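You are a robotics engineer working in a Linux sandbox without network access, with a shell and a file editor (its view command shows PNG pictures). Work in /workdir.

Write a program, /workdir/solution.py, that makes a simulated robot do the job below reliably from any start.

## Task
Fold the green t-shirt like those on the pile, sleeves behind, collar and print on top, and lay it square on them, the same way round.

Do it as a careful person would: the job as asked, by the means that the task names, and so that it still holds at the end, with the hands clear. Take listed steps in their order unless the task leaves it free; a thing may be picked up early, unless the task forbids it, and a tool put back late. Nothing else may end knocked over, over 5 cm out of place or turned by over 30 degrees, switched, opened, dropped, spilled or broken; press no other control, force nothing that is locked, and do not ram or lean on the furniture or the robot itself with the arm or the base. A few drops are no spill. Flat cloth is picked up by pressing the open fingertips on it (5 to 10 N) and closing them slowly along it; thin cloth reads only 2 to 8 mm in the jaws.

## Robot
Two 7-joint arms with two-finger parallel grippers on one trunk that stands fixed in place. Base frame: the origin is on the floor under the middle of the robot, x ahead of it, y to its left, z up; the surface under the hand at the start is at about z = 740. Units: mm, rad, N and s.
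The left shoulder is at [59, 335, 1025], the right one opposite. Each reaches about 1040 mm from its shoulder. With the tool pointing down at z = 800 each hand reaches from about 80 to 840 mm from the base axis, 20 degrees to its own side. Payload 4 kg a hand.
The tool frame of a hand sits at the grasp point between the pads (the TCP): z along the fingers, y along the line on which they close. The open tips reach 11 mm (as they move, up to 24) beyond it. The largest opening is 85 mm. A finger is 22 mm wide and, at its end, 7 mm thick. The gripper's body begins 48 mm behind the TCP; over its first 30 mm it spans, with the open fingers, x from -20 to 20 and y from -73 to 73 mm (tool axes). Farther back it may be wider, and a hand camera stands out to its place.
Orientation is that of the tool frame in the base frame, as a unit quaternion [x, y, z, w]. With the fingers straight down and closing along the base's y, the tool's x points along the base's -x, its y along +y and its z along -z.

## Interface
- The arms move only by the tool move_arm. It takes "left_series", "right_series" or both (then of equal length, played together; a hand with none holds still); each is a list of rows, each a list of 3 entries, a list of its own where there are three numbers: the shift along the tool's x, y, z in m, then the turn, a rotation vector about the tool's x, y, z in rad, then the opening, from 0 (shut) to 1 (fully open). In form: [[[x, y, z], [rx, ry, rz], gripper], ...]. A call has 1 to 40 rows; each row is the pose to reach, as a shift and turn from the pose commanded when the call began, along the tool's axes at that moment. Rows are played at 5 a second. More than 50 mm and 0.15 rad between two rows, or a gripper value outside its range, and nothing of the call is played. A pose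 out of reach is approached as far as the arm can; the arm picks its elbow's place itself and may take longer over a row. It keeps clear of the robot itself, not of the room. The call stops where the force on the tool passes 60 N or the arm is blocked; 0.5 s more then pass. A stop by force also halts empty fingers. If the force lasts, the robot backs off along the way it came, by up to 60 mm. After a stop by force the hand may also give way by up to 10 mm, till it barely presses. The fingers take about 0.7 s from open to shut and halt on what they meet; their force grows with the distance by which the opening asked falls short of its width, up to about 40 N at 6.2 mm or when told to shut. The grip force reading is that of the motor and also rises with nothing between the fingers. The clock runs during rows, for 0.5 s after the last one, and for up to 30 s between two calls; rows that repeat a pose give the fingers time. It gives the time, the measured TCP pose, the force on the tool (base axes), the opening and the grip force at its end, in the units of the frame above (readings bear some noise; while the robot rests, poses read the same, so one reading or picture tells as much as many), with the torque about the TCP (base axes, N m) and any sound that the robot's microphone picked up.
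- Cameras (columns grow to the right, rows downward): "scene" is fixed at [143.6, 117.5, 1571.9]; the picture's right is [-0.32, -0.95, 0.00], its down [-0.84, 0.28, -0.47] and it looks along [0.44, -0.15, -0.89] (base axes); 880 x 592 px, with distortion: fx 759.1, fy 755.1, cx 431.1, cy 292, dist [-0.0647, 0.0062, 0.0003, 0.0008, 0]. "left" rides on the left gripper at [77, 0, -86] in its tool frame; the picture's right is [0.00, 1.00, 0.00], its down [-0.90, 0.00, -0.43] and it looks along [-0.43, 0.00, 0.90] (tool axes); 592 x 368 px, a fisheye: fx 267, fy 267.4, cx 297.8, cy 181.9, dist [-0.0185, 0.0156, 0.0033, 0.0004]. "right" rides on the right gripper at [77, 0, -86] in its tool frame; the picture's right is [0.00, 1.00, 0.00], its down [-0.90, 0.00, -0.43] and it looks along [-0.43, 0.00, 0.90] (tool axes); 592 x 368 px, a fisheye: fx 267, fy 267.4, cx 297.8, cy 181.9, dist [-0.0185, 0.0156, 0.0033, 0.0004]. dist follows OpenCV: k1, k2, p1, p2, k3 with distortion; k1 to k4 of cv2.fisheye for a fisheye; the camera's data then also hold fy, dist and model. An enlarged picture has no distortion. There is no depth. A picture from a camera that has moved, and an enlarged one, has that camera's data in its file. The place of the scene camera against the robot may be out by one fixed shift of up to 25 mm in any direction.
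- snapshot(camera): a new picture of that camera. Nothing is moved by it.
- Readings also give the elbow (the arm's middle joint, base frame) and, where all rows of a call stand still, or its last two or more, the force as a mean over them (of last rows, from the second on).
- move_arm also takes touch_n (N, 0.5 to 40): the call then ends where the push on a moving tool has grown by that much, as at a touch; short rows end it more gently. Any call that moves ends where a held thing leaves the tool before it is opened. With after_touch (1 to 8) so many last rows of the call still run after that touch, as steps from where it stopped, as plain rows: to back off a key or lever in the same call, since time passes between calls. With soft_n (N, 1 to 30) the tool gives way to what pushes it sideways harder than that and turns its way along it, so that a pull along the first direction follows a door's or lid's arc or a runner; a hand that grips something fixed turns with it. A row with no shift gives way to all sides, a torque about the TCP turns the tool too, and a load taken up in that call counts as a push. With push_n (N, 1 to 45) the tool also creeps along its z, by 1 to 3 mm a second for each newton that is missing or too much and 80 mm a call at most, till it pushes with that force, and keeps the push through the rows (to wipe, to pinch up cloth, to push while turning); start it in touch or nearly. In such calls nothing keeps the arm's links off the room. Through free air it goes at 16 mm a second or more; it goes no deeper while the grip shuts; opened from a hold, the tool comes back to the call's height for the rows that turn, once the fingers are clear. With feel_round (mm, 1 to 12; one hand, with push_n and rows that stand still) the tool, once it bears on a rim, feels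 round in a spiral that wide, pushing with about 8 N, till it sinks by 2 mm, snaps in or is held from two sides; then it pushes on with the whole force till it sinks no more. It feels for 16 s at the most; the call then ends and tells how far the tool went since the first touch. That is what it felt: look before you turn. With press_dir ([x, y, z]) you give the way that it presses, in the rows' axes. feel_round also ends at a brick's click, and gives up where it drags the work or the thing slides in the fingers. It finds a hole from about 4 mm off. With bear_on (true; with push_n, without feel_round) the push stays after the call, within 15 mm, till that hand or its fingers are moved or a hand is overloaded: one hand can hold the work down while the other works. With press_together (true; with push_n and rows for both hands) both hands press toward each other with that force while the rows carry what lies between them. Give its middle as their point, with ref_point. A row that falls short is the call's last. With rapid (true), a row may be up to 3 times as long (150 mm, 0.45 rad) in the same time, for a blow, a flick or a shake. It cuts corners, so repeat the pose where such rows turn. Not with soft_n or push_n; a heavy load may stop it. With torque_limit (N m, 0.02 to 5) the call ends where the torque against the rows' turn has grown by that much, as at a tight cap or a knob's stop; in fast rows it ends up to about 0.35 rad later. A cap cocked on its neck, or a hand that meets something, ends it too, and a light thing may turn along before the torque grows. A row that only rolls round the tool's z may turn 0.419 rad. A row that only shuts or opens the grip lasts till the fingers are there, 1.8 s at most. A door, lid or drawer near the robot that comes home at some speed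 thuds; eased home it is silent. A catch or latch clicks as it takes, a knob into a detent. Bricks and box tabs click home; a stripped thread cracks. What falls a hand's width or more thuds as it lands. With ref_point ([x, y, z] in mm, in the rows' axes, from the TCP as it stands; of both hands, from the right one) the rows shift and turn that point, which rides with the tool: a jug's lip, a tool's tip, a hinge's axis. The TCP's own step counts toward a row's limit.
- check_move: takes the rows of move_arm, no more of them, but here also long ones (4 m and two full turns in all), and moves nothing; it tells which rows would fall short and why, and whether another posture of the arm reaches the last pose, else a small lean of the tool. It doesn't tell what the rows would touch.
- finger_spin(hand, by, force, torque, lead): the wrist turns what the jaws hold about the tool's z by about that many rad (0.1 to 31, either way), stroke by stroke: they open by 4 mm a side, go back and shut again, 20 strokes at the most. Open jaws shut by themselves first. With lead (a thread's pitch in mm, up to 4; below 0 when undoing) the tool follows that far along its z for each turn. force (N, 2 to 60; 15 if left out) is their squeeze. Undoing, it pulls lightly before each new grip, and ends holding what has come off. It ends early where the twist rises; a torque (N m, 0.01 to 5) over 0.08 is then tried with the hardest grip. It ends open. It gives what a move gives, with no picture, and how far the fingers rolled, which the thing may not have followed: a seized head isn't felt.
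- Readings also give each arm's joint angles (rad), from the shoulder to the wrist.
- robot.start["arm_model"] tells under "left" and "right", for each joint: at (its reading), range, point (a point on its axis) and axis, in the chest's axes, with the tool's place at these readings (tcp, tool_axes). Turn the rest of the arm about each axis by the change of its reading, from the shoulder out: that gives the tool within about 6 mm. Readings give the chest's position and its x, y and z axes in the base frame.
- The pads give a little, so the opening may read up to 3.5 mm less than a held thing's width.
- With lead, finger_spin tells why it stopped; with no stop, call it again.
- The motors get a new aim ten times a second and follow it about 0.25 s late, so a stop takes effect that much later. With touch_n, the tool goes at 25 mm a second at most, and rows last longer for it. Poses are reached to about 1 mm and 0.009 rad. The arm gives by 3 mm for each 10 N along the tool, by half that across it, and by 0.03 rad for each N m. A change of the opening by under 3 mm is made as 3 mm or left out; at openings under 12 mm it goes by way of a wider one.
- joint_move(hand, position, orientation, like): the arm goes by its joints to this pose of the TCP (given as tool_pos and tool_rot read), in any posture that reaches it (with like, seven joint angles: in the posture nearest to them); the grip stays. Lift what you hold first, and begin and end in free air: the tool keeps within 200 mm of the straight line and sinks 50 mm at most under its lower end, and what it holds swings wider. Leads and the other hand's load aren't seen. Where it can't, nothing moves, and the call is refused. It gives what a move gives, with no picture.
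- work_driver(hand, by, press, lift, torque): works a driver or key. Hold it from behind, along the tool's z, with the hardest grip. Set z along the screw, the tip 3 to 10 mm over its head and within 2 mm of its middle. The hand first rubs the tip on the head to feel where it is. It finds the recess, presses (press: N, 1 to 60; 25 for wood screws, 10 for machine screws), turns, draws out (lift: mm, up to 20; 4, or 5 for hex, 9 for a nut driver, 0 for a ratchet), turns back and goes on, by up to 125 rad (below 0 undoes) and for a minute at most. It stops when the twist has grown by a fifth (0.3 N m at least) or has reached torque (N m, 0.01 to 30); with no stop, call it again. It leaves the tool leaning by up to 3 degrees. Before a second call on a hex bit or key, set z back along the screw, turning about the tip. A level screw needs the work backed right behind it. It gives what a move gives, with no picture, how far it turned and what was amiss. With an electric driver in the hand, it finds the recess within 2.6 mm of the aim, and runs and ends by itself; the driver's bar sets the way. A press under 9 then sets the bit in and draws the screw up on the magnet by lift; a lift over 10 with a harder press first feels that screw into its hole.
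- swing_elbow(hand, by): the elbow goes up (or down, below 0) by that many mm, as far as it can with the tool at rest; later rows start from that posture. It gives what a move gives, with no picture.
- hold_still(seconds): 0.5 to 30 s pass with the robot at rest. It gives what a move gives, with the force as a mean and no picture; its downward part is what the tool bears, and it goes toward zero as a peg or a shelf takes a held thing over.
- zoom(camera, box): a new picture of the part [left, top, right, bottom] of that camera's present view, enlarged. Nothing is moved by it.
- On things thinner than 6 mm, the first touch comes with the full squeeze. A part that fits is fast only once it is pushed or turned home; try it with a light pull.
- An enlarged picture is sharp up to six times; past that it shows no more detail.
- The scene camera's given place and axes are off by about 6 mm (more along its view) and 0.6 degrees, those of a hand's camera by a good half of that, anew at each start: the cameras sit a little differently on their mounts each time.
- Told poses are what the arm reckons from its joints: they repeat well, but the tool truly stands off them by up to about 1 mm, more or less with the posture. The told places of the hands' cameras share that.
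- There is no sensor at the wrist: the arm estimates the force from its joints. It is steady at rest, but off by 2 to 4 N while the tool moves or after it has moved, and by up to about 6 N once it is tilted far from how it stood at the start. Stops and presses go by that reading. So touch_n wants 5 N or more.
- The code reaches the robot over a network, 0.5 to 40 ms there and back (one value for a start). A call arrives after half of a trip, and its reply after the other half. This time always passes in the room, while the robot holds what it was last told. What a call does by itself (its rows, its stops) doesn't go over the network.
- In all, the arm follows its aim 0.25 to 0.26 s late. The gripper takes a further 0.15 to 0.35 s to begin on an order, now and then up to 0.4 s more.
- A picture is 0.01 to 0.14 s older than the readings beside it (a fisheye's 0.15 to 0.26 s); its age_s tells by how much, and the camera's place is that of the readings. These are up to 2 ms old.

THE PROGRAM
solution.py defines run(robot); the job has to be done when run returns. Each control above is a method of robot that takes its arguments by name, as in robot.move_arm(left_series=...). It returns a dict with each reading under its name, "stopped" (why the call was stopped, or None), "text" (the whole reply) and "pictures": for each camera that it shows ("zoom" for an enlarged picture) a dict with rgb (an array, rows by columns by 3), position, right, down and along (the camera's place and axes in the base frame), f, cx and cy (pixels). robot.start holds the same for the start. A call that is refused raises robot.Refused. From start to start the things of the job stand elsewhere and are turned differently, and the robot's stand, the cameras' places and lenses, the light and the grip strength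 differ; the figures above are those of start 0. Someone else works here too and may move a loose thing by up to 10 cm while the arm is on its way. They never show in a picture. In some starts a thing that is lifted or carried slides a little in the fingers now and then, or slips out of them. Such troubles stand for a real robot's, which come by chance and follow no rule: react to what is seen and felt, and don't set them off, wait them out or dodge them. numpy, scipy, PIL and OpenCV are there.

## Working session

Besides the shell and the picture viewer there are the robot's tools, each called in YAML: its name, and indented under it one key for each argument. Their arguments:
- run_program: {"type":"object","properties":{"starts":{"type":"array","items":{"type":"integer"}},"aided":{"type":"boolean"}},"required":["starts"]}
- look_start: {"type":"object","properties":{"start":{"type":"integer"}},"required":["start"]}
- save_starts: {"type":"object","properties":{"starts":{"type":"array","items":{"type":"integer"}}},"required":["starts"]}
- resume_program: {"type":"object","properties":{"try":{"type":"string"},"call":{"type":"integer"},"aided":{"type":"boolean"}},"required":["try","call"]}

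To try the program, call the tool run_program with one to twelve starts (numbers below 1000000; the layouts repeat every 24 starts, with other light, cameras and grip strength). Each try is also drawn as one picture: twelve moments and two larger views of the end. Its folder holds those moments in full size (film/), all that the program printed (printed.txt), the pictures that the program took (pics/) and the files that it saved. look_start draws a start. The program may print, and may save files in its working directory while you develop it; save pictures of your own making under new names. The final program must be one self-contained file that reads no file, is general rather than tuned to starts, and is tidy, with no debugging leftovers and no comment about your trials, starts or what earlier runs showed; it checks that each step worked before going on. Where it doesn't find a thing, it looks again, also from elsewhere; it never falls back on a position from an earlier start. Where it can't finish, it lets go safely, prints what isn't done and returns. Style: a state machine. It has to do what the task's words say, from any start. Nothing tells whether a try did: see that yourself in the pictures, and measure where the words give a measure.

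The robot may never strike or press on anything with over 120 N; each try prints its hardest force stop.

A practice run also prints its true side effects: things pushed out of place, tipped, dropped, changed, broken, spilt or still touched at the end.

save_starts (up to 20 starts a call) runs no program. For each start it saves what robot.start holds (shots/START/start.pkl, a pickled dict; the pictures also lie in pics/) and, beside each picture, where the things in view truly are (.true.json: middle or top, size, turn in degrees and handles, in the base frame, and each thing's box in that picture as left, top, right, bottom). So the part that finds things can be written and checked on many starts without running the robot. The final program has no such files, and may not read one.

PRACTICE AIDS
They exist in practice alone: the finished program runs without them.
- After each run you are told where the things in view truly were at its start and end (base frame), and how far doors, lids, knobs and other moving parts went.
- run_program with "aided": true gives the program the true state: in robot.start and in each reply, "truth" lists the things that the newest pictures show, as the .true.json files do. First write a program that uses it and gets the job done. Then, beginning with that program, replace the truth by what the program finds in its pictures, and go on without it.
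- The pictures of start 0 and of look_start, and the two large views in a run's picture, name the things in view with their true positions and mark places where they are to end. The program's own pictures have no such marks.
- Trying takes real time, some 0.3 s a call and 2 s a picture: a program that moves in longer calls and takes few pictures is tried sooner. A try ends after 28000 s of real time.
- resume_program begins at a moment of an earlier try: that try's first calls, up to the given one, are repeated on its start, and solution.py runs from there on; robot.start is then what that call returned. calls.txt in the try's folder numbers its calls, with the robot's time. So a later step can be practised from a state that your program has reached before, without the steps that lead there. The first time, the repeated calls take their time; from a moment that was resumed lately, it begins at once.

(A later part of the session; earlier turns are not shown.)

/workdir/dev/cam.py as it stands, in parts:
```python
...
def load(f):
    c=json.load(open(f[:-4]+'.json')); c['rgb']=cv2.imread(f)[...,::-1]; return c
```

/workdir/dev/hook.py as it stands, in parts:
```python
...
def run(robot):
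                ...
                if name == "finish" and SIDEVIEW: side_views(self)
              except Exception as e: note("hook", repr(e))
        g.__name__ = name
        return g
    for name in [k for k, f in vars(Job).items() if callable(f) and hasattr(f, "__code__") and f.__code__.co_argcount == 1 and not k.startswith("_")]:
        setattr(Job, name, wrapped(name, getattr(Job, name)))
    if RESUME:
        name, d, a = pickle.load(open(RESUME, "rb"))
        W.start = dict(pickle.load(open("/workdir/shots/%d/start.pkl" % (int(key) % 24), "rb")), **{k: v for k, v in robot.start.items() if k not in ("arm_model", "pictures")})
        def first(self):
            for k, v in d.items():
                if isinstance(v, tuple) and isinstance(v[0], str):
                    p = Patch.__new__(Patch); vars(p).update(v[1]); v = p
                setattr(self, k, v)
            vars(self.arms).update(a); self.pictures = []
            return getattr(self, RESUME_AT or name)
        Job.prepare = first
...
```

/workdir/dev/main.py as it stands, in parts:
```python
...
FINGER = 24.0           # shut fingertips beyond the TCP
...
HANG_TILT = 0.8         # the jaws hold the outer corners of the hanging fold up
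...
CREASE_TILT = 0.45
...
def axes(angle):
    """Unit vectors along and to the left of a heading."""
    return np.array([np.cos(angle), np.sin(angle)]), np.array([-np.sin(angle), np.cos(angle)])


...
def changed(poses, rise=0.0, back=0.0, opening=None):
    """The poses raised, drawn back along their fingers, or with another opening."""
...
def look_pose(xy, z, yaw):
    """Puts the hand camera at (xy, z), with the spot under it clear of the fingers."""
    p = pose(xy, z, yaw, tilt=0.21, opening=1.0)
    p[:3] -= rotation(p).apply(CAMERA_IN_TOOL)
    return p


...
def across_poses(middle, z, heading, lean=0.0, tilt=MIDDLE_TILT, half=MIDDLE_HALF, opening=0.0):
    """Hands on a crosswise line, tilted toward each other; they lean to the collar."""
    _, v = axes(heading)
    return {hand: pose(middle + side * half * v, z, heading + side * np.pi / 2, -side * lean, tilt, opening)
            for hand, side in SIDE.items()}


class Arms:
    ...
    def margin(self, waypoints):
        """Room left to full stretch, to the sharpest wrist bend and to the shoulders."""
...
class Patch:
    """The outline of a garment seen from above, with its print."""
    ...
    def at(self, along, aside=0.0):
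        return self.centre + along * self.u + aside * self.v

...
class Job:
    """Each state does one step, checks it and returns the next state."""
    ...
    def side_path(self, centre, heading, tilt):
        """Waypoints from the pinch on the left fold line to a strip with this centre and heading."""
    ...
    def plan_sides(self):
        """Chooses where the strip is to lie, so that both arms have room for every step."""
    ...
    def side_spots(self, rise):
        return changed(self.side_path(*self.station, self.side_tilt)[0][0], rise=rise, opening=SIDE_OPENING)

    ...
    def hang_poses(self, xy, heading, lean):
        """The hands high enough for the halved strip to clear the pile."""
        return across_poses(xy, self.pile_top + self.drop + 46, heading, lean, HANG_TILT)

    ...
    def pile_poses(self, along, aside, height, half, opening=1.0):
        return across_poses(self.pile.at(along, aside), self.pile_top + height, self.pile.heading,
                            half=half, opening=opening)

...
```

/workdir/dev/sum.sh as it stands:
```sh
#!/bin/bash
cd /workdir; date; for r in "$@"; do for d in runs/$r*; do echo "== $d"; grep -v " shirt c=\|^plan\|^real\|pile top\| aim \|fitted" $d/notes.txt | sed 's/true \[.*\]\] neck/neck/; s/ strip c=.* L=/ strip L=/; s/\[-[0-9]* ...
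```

run_program:
  starts: [2100,2101,2102,2103,2104,2105,2106,2107,2108]
  aided: true

```text
start 2100: the program ran to its end; ended at 45 s after 25 calls; force stops 0; side effects: none; picture: runs/026_start2100/film.png
truly, at the start (base frame, mm): green t-shirt middle [548.0, 178.0, 742.0], its own corners (two of the hem, then the upper outer ends) [[343.0, 376.0, 742.0], [295.0, 47.0, 742.0], [625.0, -88.0, 743.0], [698.0, 412.0, 743.0]], the middle of its top edge [749.0, 149.0, 742.0], 100% lying open; folded green t-shirt middle [421.0, -299.0, 792.0], turned -90.0 degrees; folded green t-shirt middle [427.0, -305.0, 771.0], turned -89.0 degrees; folded green t-shirt middle [430.0, -300.0, 750.0], turned -91.0 degrees
truly, at the end (base frame, mm): green t-shirt middle [548.0, 178.0, 742.0], its own corners (two of the hem, then the upper outer ends) [[343.0, 376.0, 742.0], [295.0, 47.0, 742.0], [625.0, -88.0, 743.0], [698.0, 412.0, 743.0]], the middle of its top edge [749.0, 149.0, 742.0], 100% lying open; folded green t-shirt middle [421.0, -299.0, 792.0], turned -90.0 degrees; folded green t-shirt middle [427.0, -305.0, 771.0], turned -89.0 degrees; folded green t-shirt middle [430.0, -300.0, 750.0], turned -91.0 degrees
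The job is not done: the shirt is out of reach.

start 2101: the program ran to its end; ended at 191 s after 102 calls; force stops 0; side effects: none; picture: runs/026_start2101/film.png
truly, at the start (base frame, mm): green t-shirt middle [507.0, 91.0, 742.0], its own corners (two of the hem, then the upper outer ends) [[270.0, 250.0, 742.0], [282.0, -83.0, 742.0], [631.0, -157.0, 743.0], [613.0, 348.0, 743.0]], the middle of its top edge [710.0, 99.0, 742.0], 100% lying open; folded green t-shirt middle [421.0, -349.0, 792.0], turned -90.0 degrees; folded green t-shirt middle [427.0, -355.0, 771.0], turned -89.0 degrees; folded green t-shirt middle [430.0, -350.0, 750.0], turned -91.0 degrees; fusilli box middle [887.0, 530.0, 832.0], turned -99.0 degrees
truly, at the end (base frame, mm): green t-shirt middle [416.0, -351.0, 816.0], its own corners (two of the hem, then the upper outer ends) [[508.0, -314.0, 811.0], [499.0, -376.0, 813.0], [479.0, -341.0, 817.0], [473.0, -388.0, 837.0]], the middle of its top edge [527.0, -353.0, 804.0], 28% lying open; folded green t-shirt middle [421.0, -349.0, 792.0], turned -90.0 degrees; folded green t-shirt middle [427.0, -355.0, 771.0], turned -89.0 degrees; folded green t-shirt middle [430.0, -350.0, 750.0], turned -91.0 degrees
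The shirt is folded and lies square on the pile.

start 2102: the program ran to its end; ended at 90 s after 51 calls; force stops 0; side effects: none; picture: runs/026_start2102/film.png
truly, at the start (base frame, mm): green t-shirt middle [516.0, 72.0, 742.0], its own corners (two of the hem, then the upper outer ends) [[275.0, 225.0, 742.0], [295.0, -107.0, 742.0], [645.0, -173.0, 743.0], [615.0, 331.0, 743.0]], the middle of its top edge [719.0, 84.0, 742.0], 100% lying open; folded green t-shirt middle [371.0, -349.0, 792.0], turned -90.0 degrees; folded green t-shirt middle [377.0, -355.0, 771.0], turned -89.0 degrees; folded green t-shirt middle [380.0, -351.0, 750.0], turned -91.0 degrees
truly, at the end (base frame, mm): green t-shirt middle [576.0, 75.0, 747.0], its own corners (two of the hem, then the upper outer ends) [[387.0, -58.0, 742.0], [429.0, -101.0, 742.0], [612.0, 195.0, 741.0], [695.0, 114.0, 747.0]], the middle of its top edge [726.0, 207.0, 742.0], 54% lying open; fusilli box middle [837.0, 530.0, 832.0], turned -99.0 degrees
The job is not done: a move ended early (out of reach).

start 2103: the program ran to its end; ended at 193 s after 115 calls; force stops 0; side effects: none; picture: runs/026_start2103/film.png
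truly, at the start (base frame, mm): green t-shirt middle [470.0, 64.0, 742.0], its own corners (two of the hem, then the upper outer ends) [[230.0, 217.0, 742.0], [248.0, -116.0, 742.0], [599.0, -182.0, 743.0], [571.0, 322.0, 743.0]], the middle of its top edge [673.0, 75.0, 742.0], 100% lying open; folded green t-shirt middle [371.0, -399.0, 792.0], turned -90.0 degrees; folded green t-shirt middle [377.0, -405.0, 771.0], turned -89.0 degrees; folded green t-shirt middle [380.0, -400.0, 750.0], turned -91.0 degrees
truly, at the end (base frame, mm): green t-shirt middle [367.0, -393.0, 815.0], its own corners (two of the hem, then the upper outer ends) [[461.0, -370.0, 808.0], [465.0, -417.0, 809.0], [405.0, -348.0, 812.0], [421.0, -433.0, 832.0]], the middle of its top edge [472.0, -402.0, 804.0], 26% lying open; folded green t-shirt middle [371.0, -399.0, 792.0], turned -90.0 degrees; folded green t-shirt middle [377.0, -405.0, 771.0], turned -89.0 degrees; folded green t-shirt middle [380.0, -400.0, 750.0], turned -91.0 degrees
The shirt is folded and lies square on the pile.

start 2104: the program ran to its end; ended at 202 s after 101 calls; force stops 0; side effects: none; picture: runs/026_start2104/film.png
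truly, at the start (base frame, mm): green t-shirt middle [489.0, 72.0, 742.0], its own corners (two of the hem, then the upper outer ends) [[279.0, 265.0, 742.0], [239.0, -65.0, 742.0], [573.0, -192.0, 743.0], [633.0, 309.0, 743.0]], the middle of its top edge [690.0, 48.0, 742.0], 100% lying open; folded green t-shirt middle [371.0, -349.0, 792.0], turned -90.0 degrees; folded green t-shirt middle [377.0, -355.0, 771.0], turned -89.0 degrees; folded green t-shirt middle [380.0, -351.0, 750.0], turned -91.0 degrees
truly, at the end (base frame, mm): green t-shirt middle [366.0, -345.0, 815.0], its own corners (two of the hem, then the upper outer ends) [[473.0, -277.0, 802.0], [441.0, -365.0, 829.0], [419.0, -344.0, 822.0], [415.0, -382.0, 819.0]], the middle of its top edge [464.0, -362.0, 804.0], 28% lying open; folded green t-shirt middle [370.0, -349.0, 792.0], turned -90.0 degrees; folded green t-shirt middle [377.0, -355.0, 771.0], turned -89.0 degrees; folded green t-shirt middle [380.0, -351.0, 750.0], turned -91.0 degrees
The shirt is folded and lies square on the pile.

start 2105: the program ran to its end; ended at 207 s after 157 calls; force stops 0; side effects: none; picture: runs/026_start2105/film.png
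truly, at the start (base frame, mm): green t-shirt middle [557.0, 126.0, 742.0], its own corners (two of the hem, then the upper outer ends) [[310.0, 268.0, 742.0], [343.0, -63.0, 742.0], [696.0, -114.0, 743.0], [646.0, 388.0, 743.0]], the middle of its top edge [759.0, 146.0, 742.0], 100% lying open; folded green t-shirt middle [421.0, -349.0, 792.0], turned -90.0 degrees; folded green t-shirt middle [427.0, -355.0, 771.0], turned -89.0 degrees; folded green t-shirt middle [430.0, -351.0, 750.0], turned -91.0 degrees
truly, at the end (base frame, mm): green t-shirt middle [580.0, 65.0, 763.0], its own corners (two of the hem, then the upper outer ends) [[521.0, 40.0, 741.0], [559.0, 40.0, 741.0], [574.0, 90.0, 751.0], [613.0, 62.0, 744.0]], the middle of its top edge [622.0, 61.0, 742.0], 19% lying open; folded green t-shirt middle [421.0, -349.0, 792.0], turned -90.0 degrees; folded green t-shirt middle [427.0, -355.0, 771.0], turned -89.0 degrees; folded green t-shirt middle [430.0, -351.0, 750.0], turned -91.0 degrees
The job is not done: the step 'search' keeps failing.

start 2106: the program ran to its end; ended at 136 s after 110 calls; force stops 0; side effects: none; picture: runs/026_start2106/film.png
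truly, at the start (base frame, mm): green t-shirt middle [492.0, 73.0, 742.0], its own corners (two of the hem, then the upper outer ends) [[268.0, 249.0, 742.0], [254.0, -83.0, 742.0], [596.0, -184.0, 743.0], [618.0, 320.0, 743.0]], the middle of its top edge [695.0, 64.0, 742.0], 100% lying open; folded green t-shirt middle [371.0, -399.0, 792.0], turned -90.0 degrees; folded green t-shirt middle [377.0, -405.0, 771.0], turned -89.0 degrees; folded green t-shirt middle [380.0, -400.0, 750.0], turned -91.0 degrees
truly, at the end (base frame, mm): green t-shirt middle [597.0, 148.0, 763.0], its own corners (two of the hem, then the upper outer ends) [[587.0, 219.0, 742.0], [492.0, 39.0, 742.0], [644.0, 194.0, 741.0], [631.0, 160.0, 760.0]], the middle of its top edge [631.0, 197.0, 769.0], 23% lying open; folded green t-shirt middle [371.0, -399.0, 792.0], turned -90.0 degrees; fusilli box middle [837.0, 480.0, 832.0], turned -99.0 degrees; folded green t-shirt middle [377.0, -405.0, 771.0], turned -89.0 degrees; folded green t-shirt middle [380.0, -400.0, 750.0], turned -91.0 degrees
The job is not done: the step 'search' keeps failing.

start 2107: the program ran to its end; ended at 162 s after 92 calls; force stops 0; side effects: none; picture: runs/026_start2107/film.png
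truly, at the start (base frame, mm): green t-shirt middle [519.0, 44.0, 742.0], its own corners (two of the hem, then the upper outer ends) [[307.0, 234.0, 742.0], [271.0, -97.0, 742.0], [606.0, -220.0, 743.0], [660.0, 282.0, 743.0]], the middle of its top edge [721.0, 22.0, 742.0], 100% lying open; folded green t-shirt middle [421.0, -449.0, 792.0], turned -90.0 degrees; folded green t-shirt middle [427.0, -455.0, 771.0], turned -89.0 degrees; folded green t-shirt middle [430.0, -450.0, 750.0], turned -91.0 degrees
truly, at the end (base frame, mm): green t-shirt middle [411.0, -453.0, 816.0], its own corners (two of the hem, then the upper outer ends) [[510.0, -431.0, 805.0], [493.0, -474.0, 810.0], [474.0, -442.0, 821.0], [465.0, -495.0, 828.0]], the middle of its top edge [525.0, -456.0, 804.0], 28% lying open; folded green t-shirt middle [421.0, -449.0, 792.0], turned -90.0 degrees; folded green t-shirt middle [427.0, -455.0, 771.0], turned -89.0 degrees; folded green t-shirt middle [430.0, -450.0, 750.0], turned -91.0 degrees
The shirt is folded and lies square on the pile.

start 2108: the program ran to its end; ended at 164 s after 100 calls; force stops 0; side effects: none; picture: runs/026_start2108/film.png
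truly, at the start (base frame, mm): green t-shirt middle [505.0, 40.0, 742.0], its own corners (two of the hem, then the upper outer ends) [[240.0, 144.0, 742.0], [321.0, -179.0, 742.0], [678.0, -177.0, 743.0], [554.0, 313.0, 743.0]], the middle of its top edge [702.0, 90.0, 742.0], 100% lying open; folded green t-shirt middle [371.0, -399.0, 792.0], turned -90.0 degrees; folded green t-shirt middle [377.0, -405.0, 771.0], turned -89.0 degrees; folded green t-shirt middle [380.0, -400.0, 750.0], turned -91.0 degrees
truly, at the end (base frame, mm): green t-shirt middle [365.0, -392.0, 813.0], its own corners (two of the hem, then the upper outer ends) [[472.0, -317.0, 807.0], [452.0, -426.0, 821.0], [409.0, -367.0, 808.0], [426.0, -413.0, 819.0]], the middle of its top edge [474.0, -404.0, 810.0], 29% lying open; folded green t-shirt middle [371.0, -399.0, 792.0], turned -90.0 degrees; folded green t-shirt middle [380.0, -401.0, 750.0], turned -91.0 degrees
The shirt is folded and lies square on the pile.
```

```bash
cd /workdir; dev/sum.sh 026 | grep -v "hang\|variant" | cut -c1-200; cat runs/026_start2100/notes.txt
```

```text
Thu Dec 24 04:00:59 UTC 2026
== runs/026_start2100
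#1 fault before search
#21 fault before plan_sides
#21 plan_sides: TROUBLE the shirt is out of reach
== runs/026_start2101
#16 fault before plan_sides
#42 strip L=444 asym=2.3 emb=[112,0] sides=[[-91,91],[-92,92],[-94,92],[-91,91],[-87,93]] hem [-207,30] [-210,-27] sleeve [117,52] [133,-58] neck [217,-10] mid [17,-2,747] top 762
#57 strip L=444 asym=2.5 emb=[113,-1] sides=[[-92,93],[-94,94],[-95,93],[-91,91],[-87,93]] hem [-205,24] [-210,-26] sleeve [117,53] [133,-58] neck [217,-9] mid [18,-2,747] top 762
#63 fault before carry
#81 top0 edges=[0,0,18,9] off=[7,-4] h=2.1 asym=3.7 fill=0.829 sides=[[-88,87],[-92,89],[-90,97],[-86,100]] hem [86,32] [80,-29] sleeve [59,5] [52,-38] neck [106,-11] mid [-2,-2,818] top 849
#102 top1 edges=[1,1,11,11] off=[8,-4] h=3.0 asym=3.4 fill=0.843 sides=[[-90,88],[-88,91],[-87,98],[-85,103]] hem [90,31] [79,-29] sleeve [60,5] [53,-40] neck [108,-7] mid [-2,-2,816] top 841
== runs/026_start2102
#31 strip L=440 asym=2.5 emb=[117,-5] sides=[[-90,92],[-91,90],[-92,90],[-90,91],[-86,93]] hem [-211,37] [-206,-20] sleeve [129,64] [134,-50] neck [220,-3] mid [21,2,747] top 764
#46 strip L=439 asym=2.3 emb=[116,-6] sides=[[-92,94],[-92,92],[-92,91],[-90,90],[-86,92]] hem [-207,35] [-206,-24] sleeve [129,64] [134,-51] neck [220,-5] mid [21,2,747] top 762
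#46 fault before pinch_middle
#47 None ['right hand out of reach, approached as far as the arm can: row 5 (row 5: joint 4 at its end (1 is at the shoulder); short by 13.0 mm and 0.052 rad)']
#47 pinch_middle: TROUBLE a move ended early (out of reach)
#51 None ['right hand out of reach, approached as far as the arm can: row 1 (row 1: joint 4 at its end (1 is at the shoulder); short by 16.0 mm and 0.0 rad)']
== runs/026_start2103
#15 fault before pinch_side
empty widths [0.0, 0.0]
pickle PicklingError("Can't pickle <class '<run_path>.Arms'>: import of module '<run_path>' failed")
pickle PicklingError("Can't pickle <class '<run_path>.Arms'>: import of module '<run_path>' failed")
pickle PicklingError("Can't pickle <class '<run_path>.Arms'>: import of module '<run_path>' failed")
pickle PicklingError("Can't pickle <class '<run_path>.Arms'>: import of module '<run_path>' failed")
pickle PicklingError("Can't pickle <class '<run_path>.Arms'>: import of module '<run_path>' failed")
#43 strip L=427 asym=3.0 emb=[110,-7] sides=[[-81,83],[-84,83],[-85,84],[-84,83],[-75,86]] hem [-210,26] [-214,-11] sleeve [111,73] [135,-48] neck [214,-2] mid [15,8,748] top 765
pickle PicklingError("Can't pickle <class '<run_path>.Arms'>: import of module '<run_path>' failed")
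pickle PicklingError("Can't pickle <class '<run_path>.Arms'>: import of module '<run_path>' failed")
#58 strip L=427 asym=3.5 emb=[111,-6] sides=[[-85,87],[-86,86],[-85,85],[-83,85],[-73,89]] hem [-208,27] [-213,-15] sleeve [111,74] [137,-47] neck [215,0] mid [16,8,748] top 765
pickle PicklingError("Can't pickle <class '<run_path>.Arms'>: import of module '<run_path>' failed")
#58 fault before pinch_middle
empty widths [0.0, 0.0]
pickle PicklingError("Can't pickle <class '<run_path>.Arms'>: import of module '<run_path>' failed")
#70 strip L=427 asym=3.5 emb=[112,-6] sides=[[-85,87],[-86,85],[-86,85],[-84,85],[-73,89]] hem [-208,27] [-213,-15] sleeve [111,75] [137,-46] neck [215,1] mid [16,8,748] top 764
pickle PicklingError("Can't pickle <class '<run_path>.Arms'>: import of module '<run_path>' failed")
pickle PicklingError("Can't pickle <class '<run_path>.Arms'>: import of module '<run_path>' failed")
pickle PicklingError("Can't pickle <class '<run_path>.Arms'>: import of module '<run_path>' failed")
pickle PicklingError("Can't pickle <class '<run_path>.Arms'>: import of module '<run_path>' failed")
pickle PicklingError("Can't pickle <class '<run_path>.Arms'>: import of module '<run_path>' failed")
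#90 top0 edges=[8,-1,4,0] off=[5,-11] h=-1.4 asym=2.7 fill=0.888 sides=[[-77,86],[-81,83],[-87,87],[-86,88]] hem [90,29] [96,-20] sleeve [36,54] [49,-37] neck [102,-10] mid [-1,7,817] top 842
pickle PicklingError("Can't pickle <class '<run_path>.Arms'>: import of module '<run_path>' failed")
pickle PicklingError("Can't pickle <class '<run_path>.Arms'>: import of module '<run_path>' failed")
pickle PicklingError("Can't pickle <class '<run_path>.Arms'>: import of module '<run_path>' failed")
pickle PicklingError("Can't pickle <class '<run_path>.Arms'>: import of module '<run_path>' failed")
#115 top1 edges=[8,6,3,4] off=[7,-4] h=-0.3 asym=2.8 fill=0.908 sides=[[-78,87],[-80,85],[-81,91],[-80,92]] hem [92,30] [95,-16] sleeve [36,53] [51,-31] neck [102,-1] mid [-1,9,815] top 839
pickle PicklingError("Can't pickle <class '<run_path>.Arms'>: import of module '<run_path>' failed")
== runs/026_start2104
#19 fault before fold_sides
slipped widths [0.0, 3.7]
#21 fold_sides: TROUBLE the cloth slipped out of a hand
pickle PicklingError("Can't pickle <class '<run_path>.Arms'>: import of module '<run_path>' failed")
pickle PicklingError("Can't pickle <class '<run_path>.Arms'>: import of module '<run_path>' failed")
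pickle PicklingError("Can't pickle <class '<run_path>.Arms'>: import of module '<run_path>' failed")
pickle PicklingError("Can't pickle <class '<run_path>.Arms'>: import of module '<run_path>' failed")
pickle PicklingError("Can't pickle <class '<run_path>.Arms'>: import of module '<run_path>' failed")
pickle PicklingError("Can't pickle <class '<run_path>.Arms'>: import of module '<run_path>' failed")
#43 strip L=427 asym=3.3 emb=[108,5] sides=[[-88,95],[-97,96],[-98,95],[-94,93],[-90,96]] hem [-212,35] [-210,-46] sleeve [120,45] [130,-51] neck [215,3] mid [16,3,747] top 766
pickle PicklingError("Can't pickle <class '<run_path>.Arms'>: import of module '<run_path>' failed")
pickle PicklingError("Can't pickle <class '<run_path>.Arms'>: import of module '<run_path>' failed")
#59 strip L=426 asym=3.4 emb=[107,4] sides=[[-87,97],[-97,96],[-98,95],[-95,93],[-91,95]] hem [-212,34] [-209,-47] sleeve [120,45] [129,-51] neck [214,2] mid [15,2,747] top 766
pickle PicklingError("Can't pickle <class '<run_path>.Arms'>: import of module '<run_path>' failed")
pickle PicklingError("Can't pickle <class '<run_path>.Arms'>: import of module '<run_path>' failed")
#65 fault before carry
slipped widths [3.7, 4.8]
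pickle PicklingError("Can't pickle <class '<run_path>.Arms'>: import of module '<run_path>' failed")
pickle PicklingError("Can't pickle <class '<run_path>.Arms'>: import of module '<run_path>' failed")
pickle PicklingError("Can't pickle <class '<run_path>.Arms'>: import of module '<run_path>' failed")
#80 top0 edges=[6,-19,-2,14] off=[1,-6] h=-1.0 asym=2.5 fill=0.859 sides=[[-92,92],[-97,91],[-107,101],[-103,99]] hem [110,69] [73,-16] sleeve [53,3] [49,-33] neck [99,-15] mid [0,4,817] top 842
pickle PicklingError("Can't pickle <class '<run_path>.Arms'>: import of module '<run_path>' failed")
pickle PicklingError("Can't pickle <class '<run_path>.Arms'>: import of module '<run_path>' failed")
pickle PicklingError("Can't pickle <class '<run_path>.Arms'>: import of module '<run_path>' failed")
#101 top1 edges=[5,-11,0,7] off=[2,-6] h=-1.7 asym=2.7 fill=0.889 sides=[[-94,95],[-96,89],[-100,95],[-95,96]] hem [109,69] [75,-17] sleeve [53,3] [49,-34] neck [98,-14] mid [0,3,815] top 836
pickle PicklingError("Can't pickle <class '<run_path>.Arms'>: import of module '<run_path>' failed")
== runs/026_start2105
#31 strip L=447 asym=2.4 emb=[117,-4] sides=[[-93,94],[-94,94],[-95,93],[-93,92],[-88,93]] hem [-216,47] [-209,-18] sleeve [129,64] [125,-49] neck [216,1] mid [17,4,747] top 764
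#46 strip L=446 asym=2.4 emb=[116,-3] sides=[[-94,94],[-94,95],[-95,93],[-93,91],[-88,94]] hem [-214,38] [-209,-20] sleeve [127,64] [125,-48] neck [215,1] mid [16,4,747] top 763
#52 fault before carry
slipped widths [0.0, 6.1]
#56 carry: TROUBLE the cloth slipped out of a hand
pickle PicklingError("Can't pickle <class '<run_path>.Arms'>: import of module '<run_path>' failed")
pickle PicklingError("Can't pickle <class '<run_path>.Arms'>: import of module '<run_path>' failed")
pickle PicklingError("Can't pickle <class '<run_path>.Arms'>: import of module '<run_path>' failed")
pickle PicklingError("Can't pickle <class '<run_path>.Arms'>: import of module '<run_path>' failed")
pickle PicklingError("Can't pickle <class '<run_path>.Arms'>: import of module '<run_path>' failed")
pickle PicklingError("Can't pickle <class '<run_path>.Arms'>: import of module '<run_path>' failed")
pickle PicklingError("Can't pickle <class '<run_path>.Arms'>: import of module '<run_path>' failed")
pickle PicklingError("Can't pickle <class '<run_path>.Arms'>: import of module '<run_path>' failed")
pickle PicklingError("Can't pickle <class '<run_path>.Arms'>: import of module '<run_path>' failed")
pickle PicklingError("Can't pickle <class '<run_path>.Arms'>: import of module '<run_path>' failed")
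pickle PicklingError("Can't pickle <class '<run_path>.Arms'>: import of module '<run_path>' failed")
pickle PicklingError("Can't pickle <class '<run_path>.Arms'>: import of module '<run_path>' failed")
== runs/026_start2106
#19 fault before fold_sides
slipped widths [3.6, 0.0]
#22 fold_sides: TROUBLE the cloth slipped out of a hand
pickle PicklingError("Can't pickle <class '<run_path>.Arms'>: import of module '<run_path>' failed")
pickle PicklingError("Can't pickle <class '<run_path>.Arms'>: import of module '<run_path>' failed")
#30 None ['right hand out of reach, approached as far as the arm can: row 4 (row 4: joint 4, 6 at its end (1 is at the shoulder); short by 17.0 mm and 0.0 rad)']
#33 None ['right hand out of reach, approached as far as the arm can: row 1 (row 1: joint 4, 6 at its end (1 is at the shoulder); short by 15.0 mm and 0.0 rad)']
#36 None ['right hand out of reach, approached as far as the arm can: row 1 (row 1: joint 4, 6 at its end (1 is at the shoulder); short by 15.0 mm and 0.0 rad)']
pickle PicklingError("Can't pickle <class '<run_path>.Arms'>: import of module '<run_path>' failed")
pickle PicklingError("Can't pickle <class '<run_path>.Arms'>: import of module '<run_path>' failed")
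pickle PicklingError("Can't pickle <class '<run_path>.Arms'>: import of module '<run_path>' failed")
pickle PicklingError("Can't pickle <class '<run_path>.Arms'>: import of module '<run_path>' failed")
pickle PicklingError("Can't pickle <class '<run_path>.Arms'>: import of module '<run_path>' failed")
pickle PicklingError("Can't pickle <class '<run_path>.Arms'>: import of module '<run_path>' failed")
pickle PicklingError("Can't pickle <class '<run_path>.Arms'>: import of module '<run_path>' failed")
pickle PicklingError("Can't pickle <class '<run_path>.Arms'>: import of module '<run_path>' failed")
pickle PicklingError("Can't pickle <class '<run_path>.Arms'>: import of module '<run_path>' failed")
== runs/026_start2107
#15 fault before plan_sides
#31 strip L=439 asym=1.7 emb=[111,3] sides=[[-91,91],[-92,92],[-94,92],[-92,91],[-91,92]] hem [-209,24] [-205,-27] sleeve [128,48] [132,-59] neck [220,0] mid [20,0,747] top 765
#47 strip L=436 asym=1.7 emb=[110,3] sides=[[-91,91],[-92,92],[-93,93],[-93,91],[-91,93]] hem [-208,22] [-205,-26] sleeve [126,48] [132,-58] neck [220,0] mid [21,0,747] top 765
#53 fault before carry
#71 top0 edges=[-4,-17,5,-2] off=[6,-5] h=-3.4 asym=2.1 fill=0.845 sides=[[-89,87],[-91,87],[-101,89],[-108,89]] hem [96,14] [77,-30] sleeve [57,4] [48,-48] neck [110,-12] mid [-4,-5,817] top 840
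#92 top1 edges=[-5,-11,4,-1] off=[5,-5] h=-2.7 asym=1.6 fill=0.863 sides=[[-88,90],[-92,88],[-96,89],[-102,90]] hem [95,15] [77,-27] sleeve [59,5] [48,-47] neck [109,-10] mid [-4,-4,816] top 837
== runs/026_start2108
#0 fault before search
#36 strip L=435 asym=2.5 emb=[110,0] sides=[[-88,91],[-91,91],[-93,90],[-91,90],[-86,92]] hem [-215,24] [-212,-39] sleeve [119,49] [128,-59] neck [213,-7] mid [14,-2,747] top 764
#51 strip L=433 asym=2.8 emb=[109,0] sides=[[-90,94],[-92,92],[-94,92],[-92,90],[-86,92]] hem [-213,23] [-211,-41] sleeve [118,48] [128,-59] neck [212,-7] mid [14,-3,747] top 764
#57 fault before carry
#75 top0 edges=[2,-9,7,14] off=[-4,-11] h=0.2 asym=3.8 fill=0.843 sides=[[-88,88],[-94,92],[-98,102],[-92,103]] hem [105,74] [76,-34] sleeve [37,25] [53,-23] neck [101,-15] mid [-5,0,816] top 845
#100 top1 edges=[1,-3,-3,19] off=[-1,-6] h=0.8 asym=4.1 fill=0.873 sides=[[-87,93],[-93,97],[-92,104],[-85,109]] hem [102,76] [79,-32] sleeve [38,27] [53,-18] neck [102,-10] mid [-6,3,813] top 835
variant {'FAULT': {'search': ['blind'], 'plan_sides': ['shift("shirt",60,0)']}}
#1 fault before search
#18 pile top 803 fill 0.920 c=[415,-296] h=1.3 L=225 [-109,116] asym=1.0 emb=[-2,1] sides=[[-87,87],[-90,89],[-92,92],[-93,93],[-92,93]]
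#21 shirt c=[540,179] h=-7.8 L=449 [-226,223] asym=0.8 emb=[102,0] sides=[[-167,166],[-166,166],[-166,167],[-248,249],[-179,178]] true [[-222,168,742],[-225,-163,742],[120,-252,743],[124,252,743]] neck [210,-1,742] mid [7,0,742] top 748
#21 fault before plan_sides
#21 plan_sides: TROUBLE the shirt is out of reach
plan None tilt None fold 92.2
real 56 s
```

View /workdir/pics/o.png

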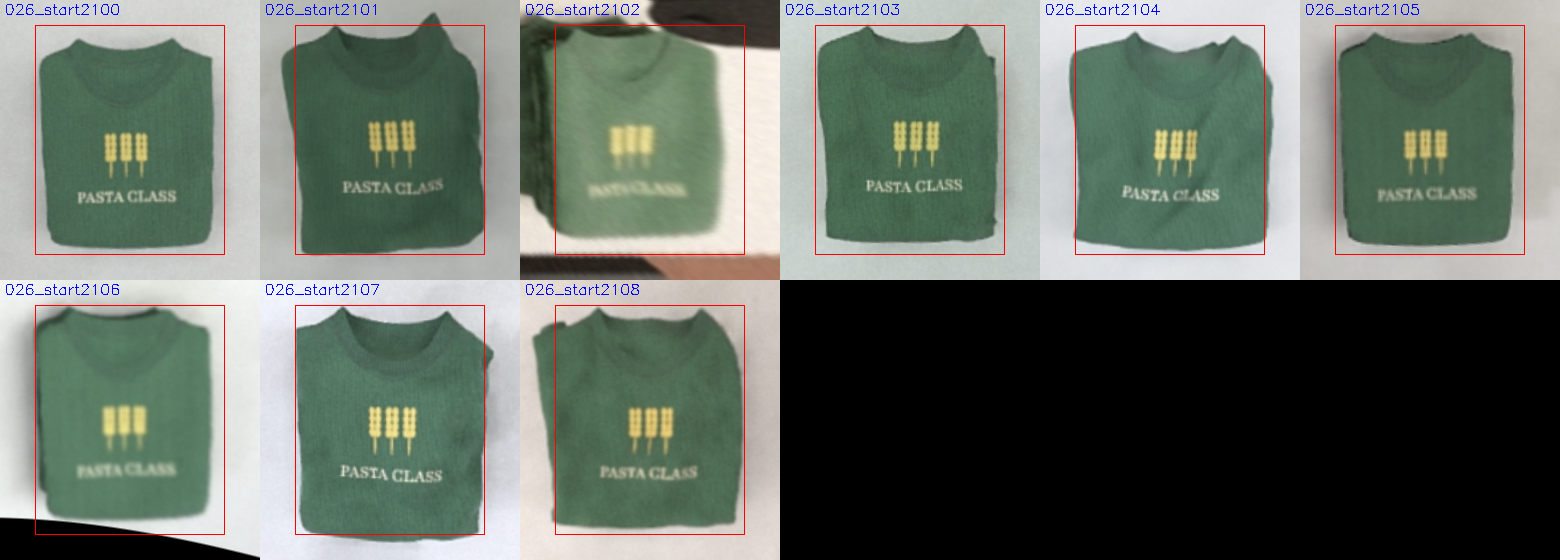

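```bash
cd /workdir; cat > dev/t4.py <<'E'
import glob,pickle,sys,numpy as np
exec(open('/workdir/dev/main.py').read())
seen=set()
for d in sorted(glob.glob('/workdir/runs/02[235]_*')):
    k=int(d.split('start')[-1])%24
    if k in seen: continue
    for f in sorted(glob.glob(d+'/state_*.pkl')):
        name,v,a=pickle.load(open(f,'rb'))
        if name=='pinch_side': break
    seen.add(k)
    class R: start=pickle.load(open('/workdir/shots/%d/start.pkl'%k,'rb'))
    job=Job(R)
    for n,x in v.items():
        if isinstance(x,tuple) and isinstance(x[0],str):
            p=Patch.__new__(Patch); vars(p).update(x[1]); x=p
        setattr(job,n,x)
    job.plan_sides()
    c,h=job.station; A=job.arms
    lift,down=job.side_path(c,h,job.side_tilt)
    m=lambda w:int(A.margin(w))
    spots=across_poses(c,job.table+FINGER,h)
    u,_=axes(h); pile=job.pile
    drop=215
    job.drop=drop
    print(k,c,h,job.side_tilt,'appr',m([job.side_spots(110)]),'pinch',m(lift[:2]),'lift',m(lift[2:]),'down',m(down),'look',m([{'right':look_pose(c,job.table+354,h-np.pi/2)}]),
      'crease',m([across_poses(c-160*u,763,h,0,CREASE_TILT,82)]),'midappr',m([changed(spots,rise=90,back=60)]),m([changed(spots,rise=50)]),'mid',m([spots]),'hang',m([across_poses(c,740+255,h,0.2,HANG_TILT)]),
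      'aim',m([job.hang_poses(pile.at(pile.top),pile.heading,0.5)]),'tuck',m([job.pile_poses(70,0,110,147)]),m([job.pile_poses(-50,0,28,72)]))
E
python3 dev/t4.py | sort -n
```

```text
0 [520.   0.] 0.9 0.0 appr 16 pinch 22 lift 54 down 81 look 62 crease 133 midappr 26 58 mid 58 hang 54 aim 57 tuck 85 98
1 [500.  30.] 0.9 0.0 appr 56 pinch 60 lift 79 down 72 look 67 crease 97 midappr 39 55 mid 55 hang 67 aim 129 tuck 153 79
2 [520.  30.] 0.9 0.0 appr 50 pinch 54 lift 74 down 80 look 51 crease 107 midappr 21 51 mid 51 hang 49 aim 72 tuck 95 156
3 [500.   0.] 0.75 0.0 appr 72 pinch 34 lift 112 down 57 look 96 crease 90 midappr 59 76 mid 76 hang 95 aim 126 tuck 151 83
4 [500.  30.] 0.9 0.0 appr 50 pinch 53 lift 74 down 73 look 67 crease 97 midappr 37 54 mid 54 hang 67 aim 127 tuck 151 84
5 [500.   0.] 0.75 0.0 appr 58 pinch 57 lift 73 down 59 look 96 crease 91 midappr 60 77 mid 77 hang 96 aim 124 tuck 150 83
6 [560.  60.] 0.75 0.5 appr 78 pinch 59 lift 89 down 32 look 22 crease 77 midappr 10 35 mid 35 hang 40 aim 135 tuck 157 154
7 [560.  60.] 0.75 0.5 appr 67 pinch 60 lift 80 down 33 look 22 crease 79 midappr 10 35 mid 35 hang 40 aim 137 tuck 154 149
8 [560.  60.] 0.75 0.5 appr 71 pinch 33 lift 119 down 38 look 23 crease 82 midappr 11 37 mid 37 hang 41 aim 164 tuck 181 113
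9 [500.   0.] 0.75 0.0 appr 67 pinch 28 lift 82 down 57 look 94 crease 91 midappr 61 78 mid 77 hang 96 aim 124 tuck 147 87
10 [500. -30.] 0.9 0.0 appr 95 pinch 60 lift 121 down 79 look 90 crease 113 midappr 52 85 mid 85 hang 79 aim 86 tuck 119 51
11 [500.  30.] 0.9 0.0 appr 75 pinch 37 lift 124 down 71 look 67 crease 97 midappr 37 53 mid 53 hang 67 aim 127 tuck 151 87
12 [600.  90.] 0.6 0.5 appr 26 pinch 19 lift 32 down 30 look -3 crease 83 midappr 6 25 mid 25 hang 36 aim 170 tuck 192 145
13 [560.  60.] 0.75 0.5 appr 77 pinch 40 lift 121 down 33 look 22 crease 78 midappr 11 36 mid 36 hang 41 aim 135 tuck 155 157
14 [560.  60.] 0.75 0.5 appr 91 pinch 56 lift 132 down 33 look 24 crease 78 midappr 12 37 mid 37 hang 42 aim 164 tuck 179 115
15 [500.   0.] 0.75 0.0 appr 71 pinch 33 lift 110 down 57 look 94 crease 91 midappr 60 76 mid 76 hang 95 aim 125 tuck 149 79
16 [580.  30.] 0.6 0.5 appr 71 pinch 32 lift 119 down 44 look 36 crease 95 midappr 37 60 mid 60 hang 67 aim 161 tuck 176 114
17 [560.  60.] 0.75 0.5 appr 107 pinch 72 lift 115 down 38 look 23 crease 83 midappr 12 37 mid 37 hang 41 aim 135 tuck 161 149
18 [500.  30.] 0.9 0.0 appr 72 pinch 39 lift 90 down 72 look 67 crease 97 midappr 37 53 mid 53 hang 67 aim 125 tuck 149 81
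19 [500.   0.] 0.9 0.0 appr 27 pinch 30 lift 56 down 96 look 80 crease 123 midappr 47 70 mid 70 hang 74 aim 65 tuck 97 99
20 [500.  30.] 0.9 0.0 appr 103 pinch 92 lift 122 down 70 look 66 crease 97 midappr 37 53 mid 53 hang 66 aim 123 tuck 149 83
21 [560.  60.] 0.75 0.5 appr 75 pinch 38 lift 122 down 38 look 22 crease 83 midappr 10 35 mid 35 hang 40 aim 163 tuck 183 120
22 [500.  30.] 0.9 0.0 appr 52 pinch 58 lift 85 down 72 look 68 crease 97 midappr 37 53 mid 53 hang 68 aim 102 tuck 128 122
23 [500.   0.] 0.75 0.0 appr 62 pinch 23 lift 84 down 59 look 95 crease 91 midappr 61 77 mid 77 hang 96 aim 119 tuck 146 82
```

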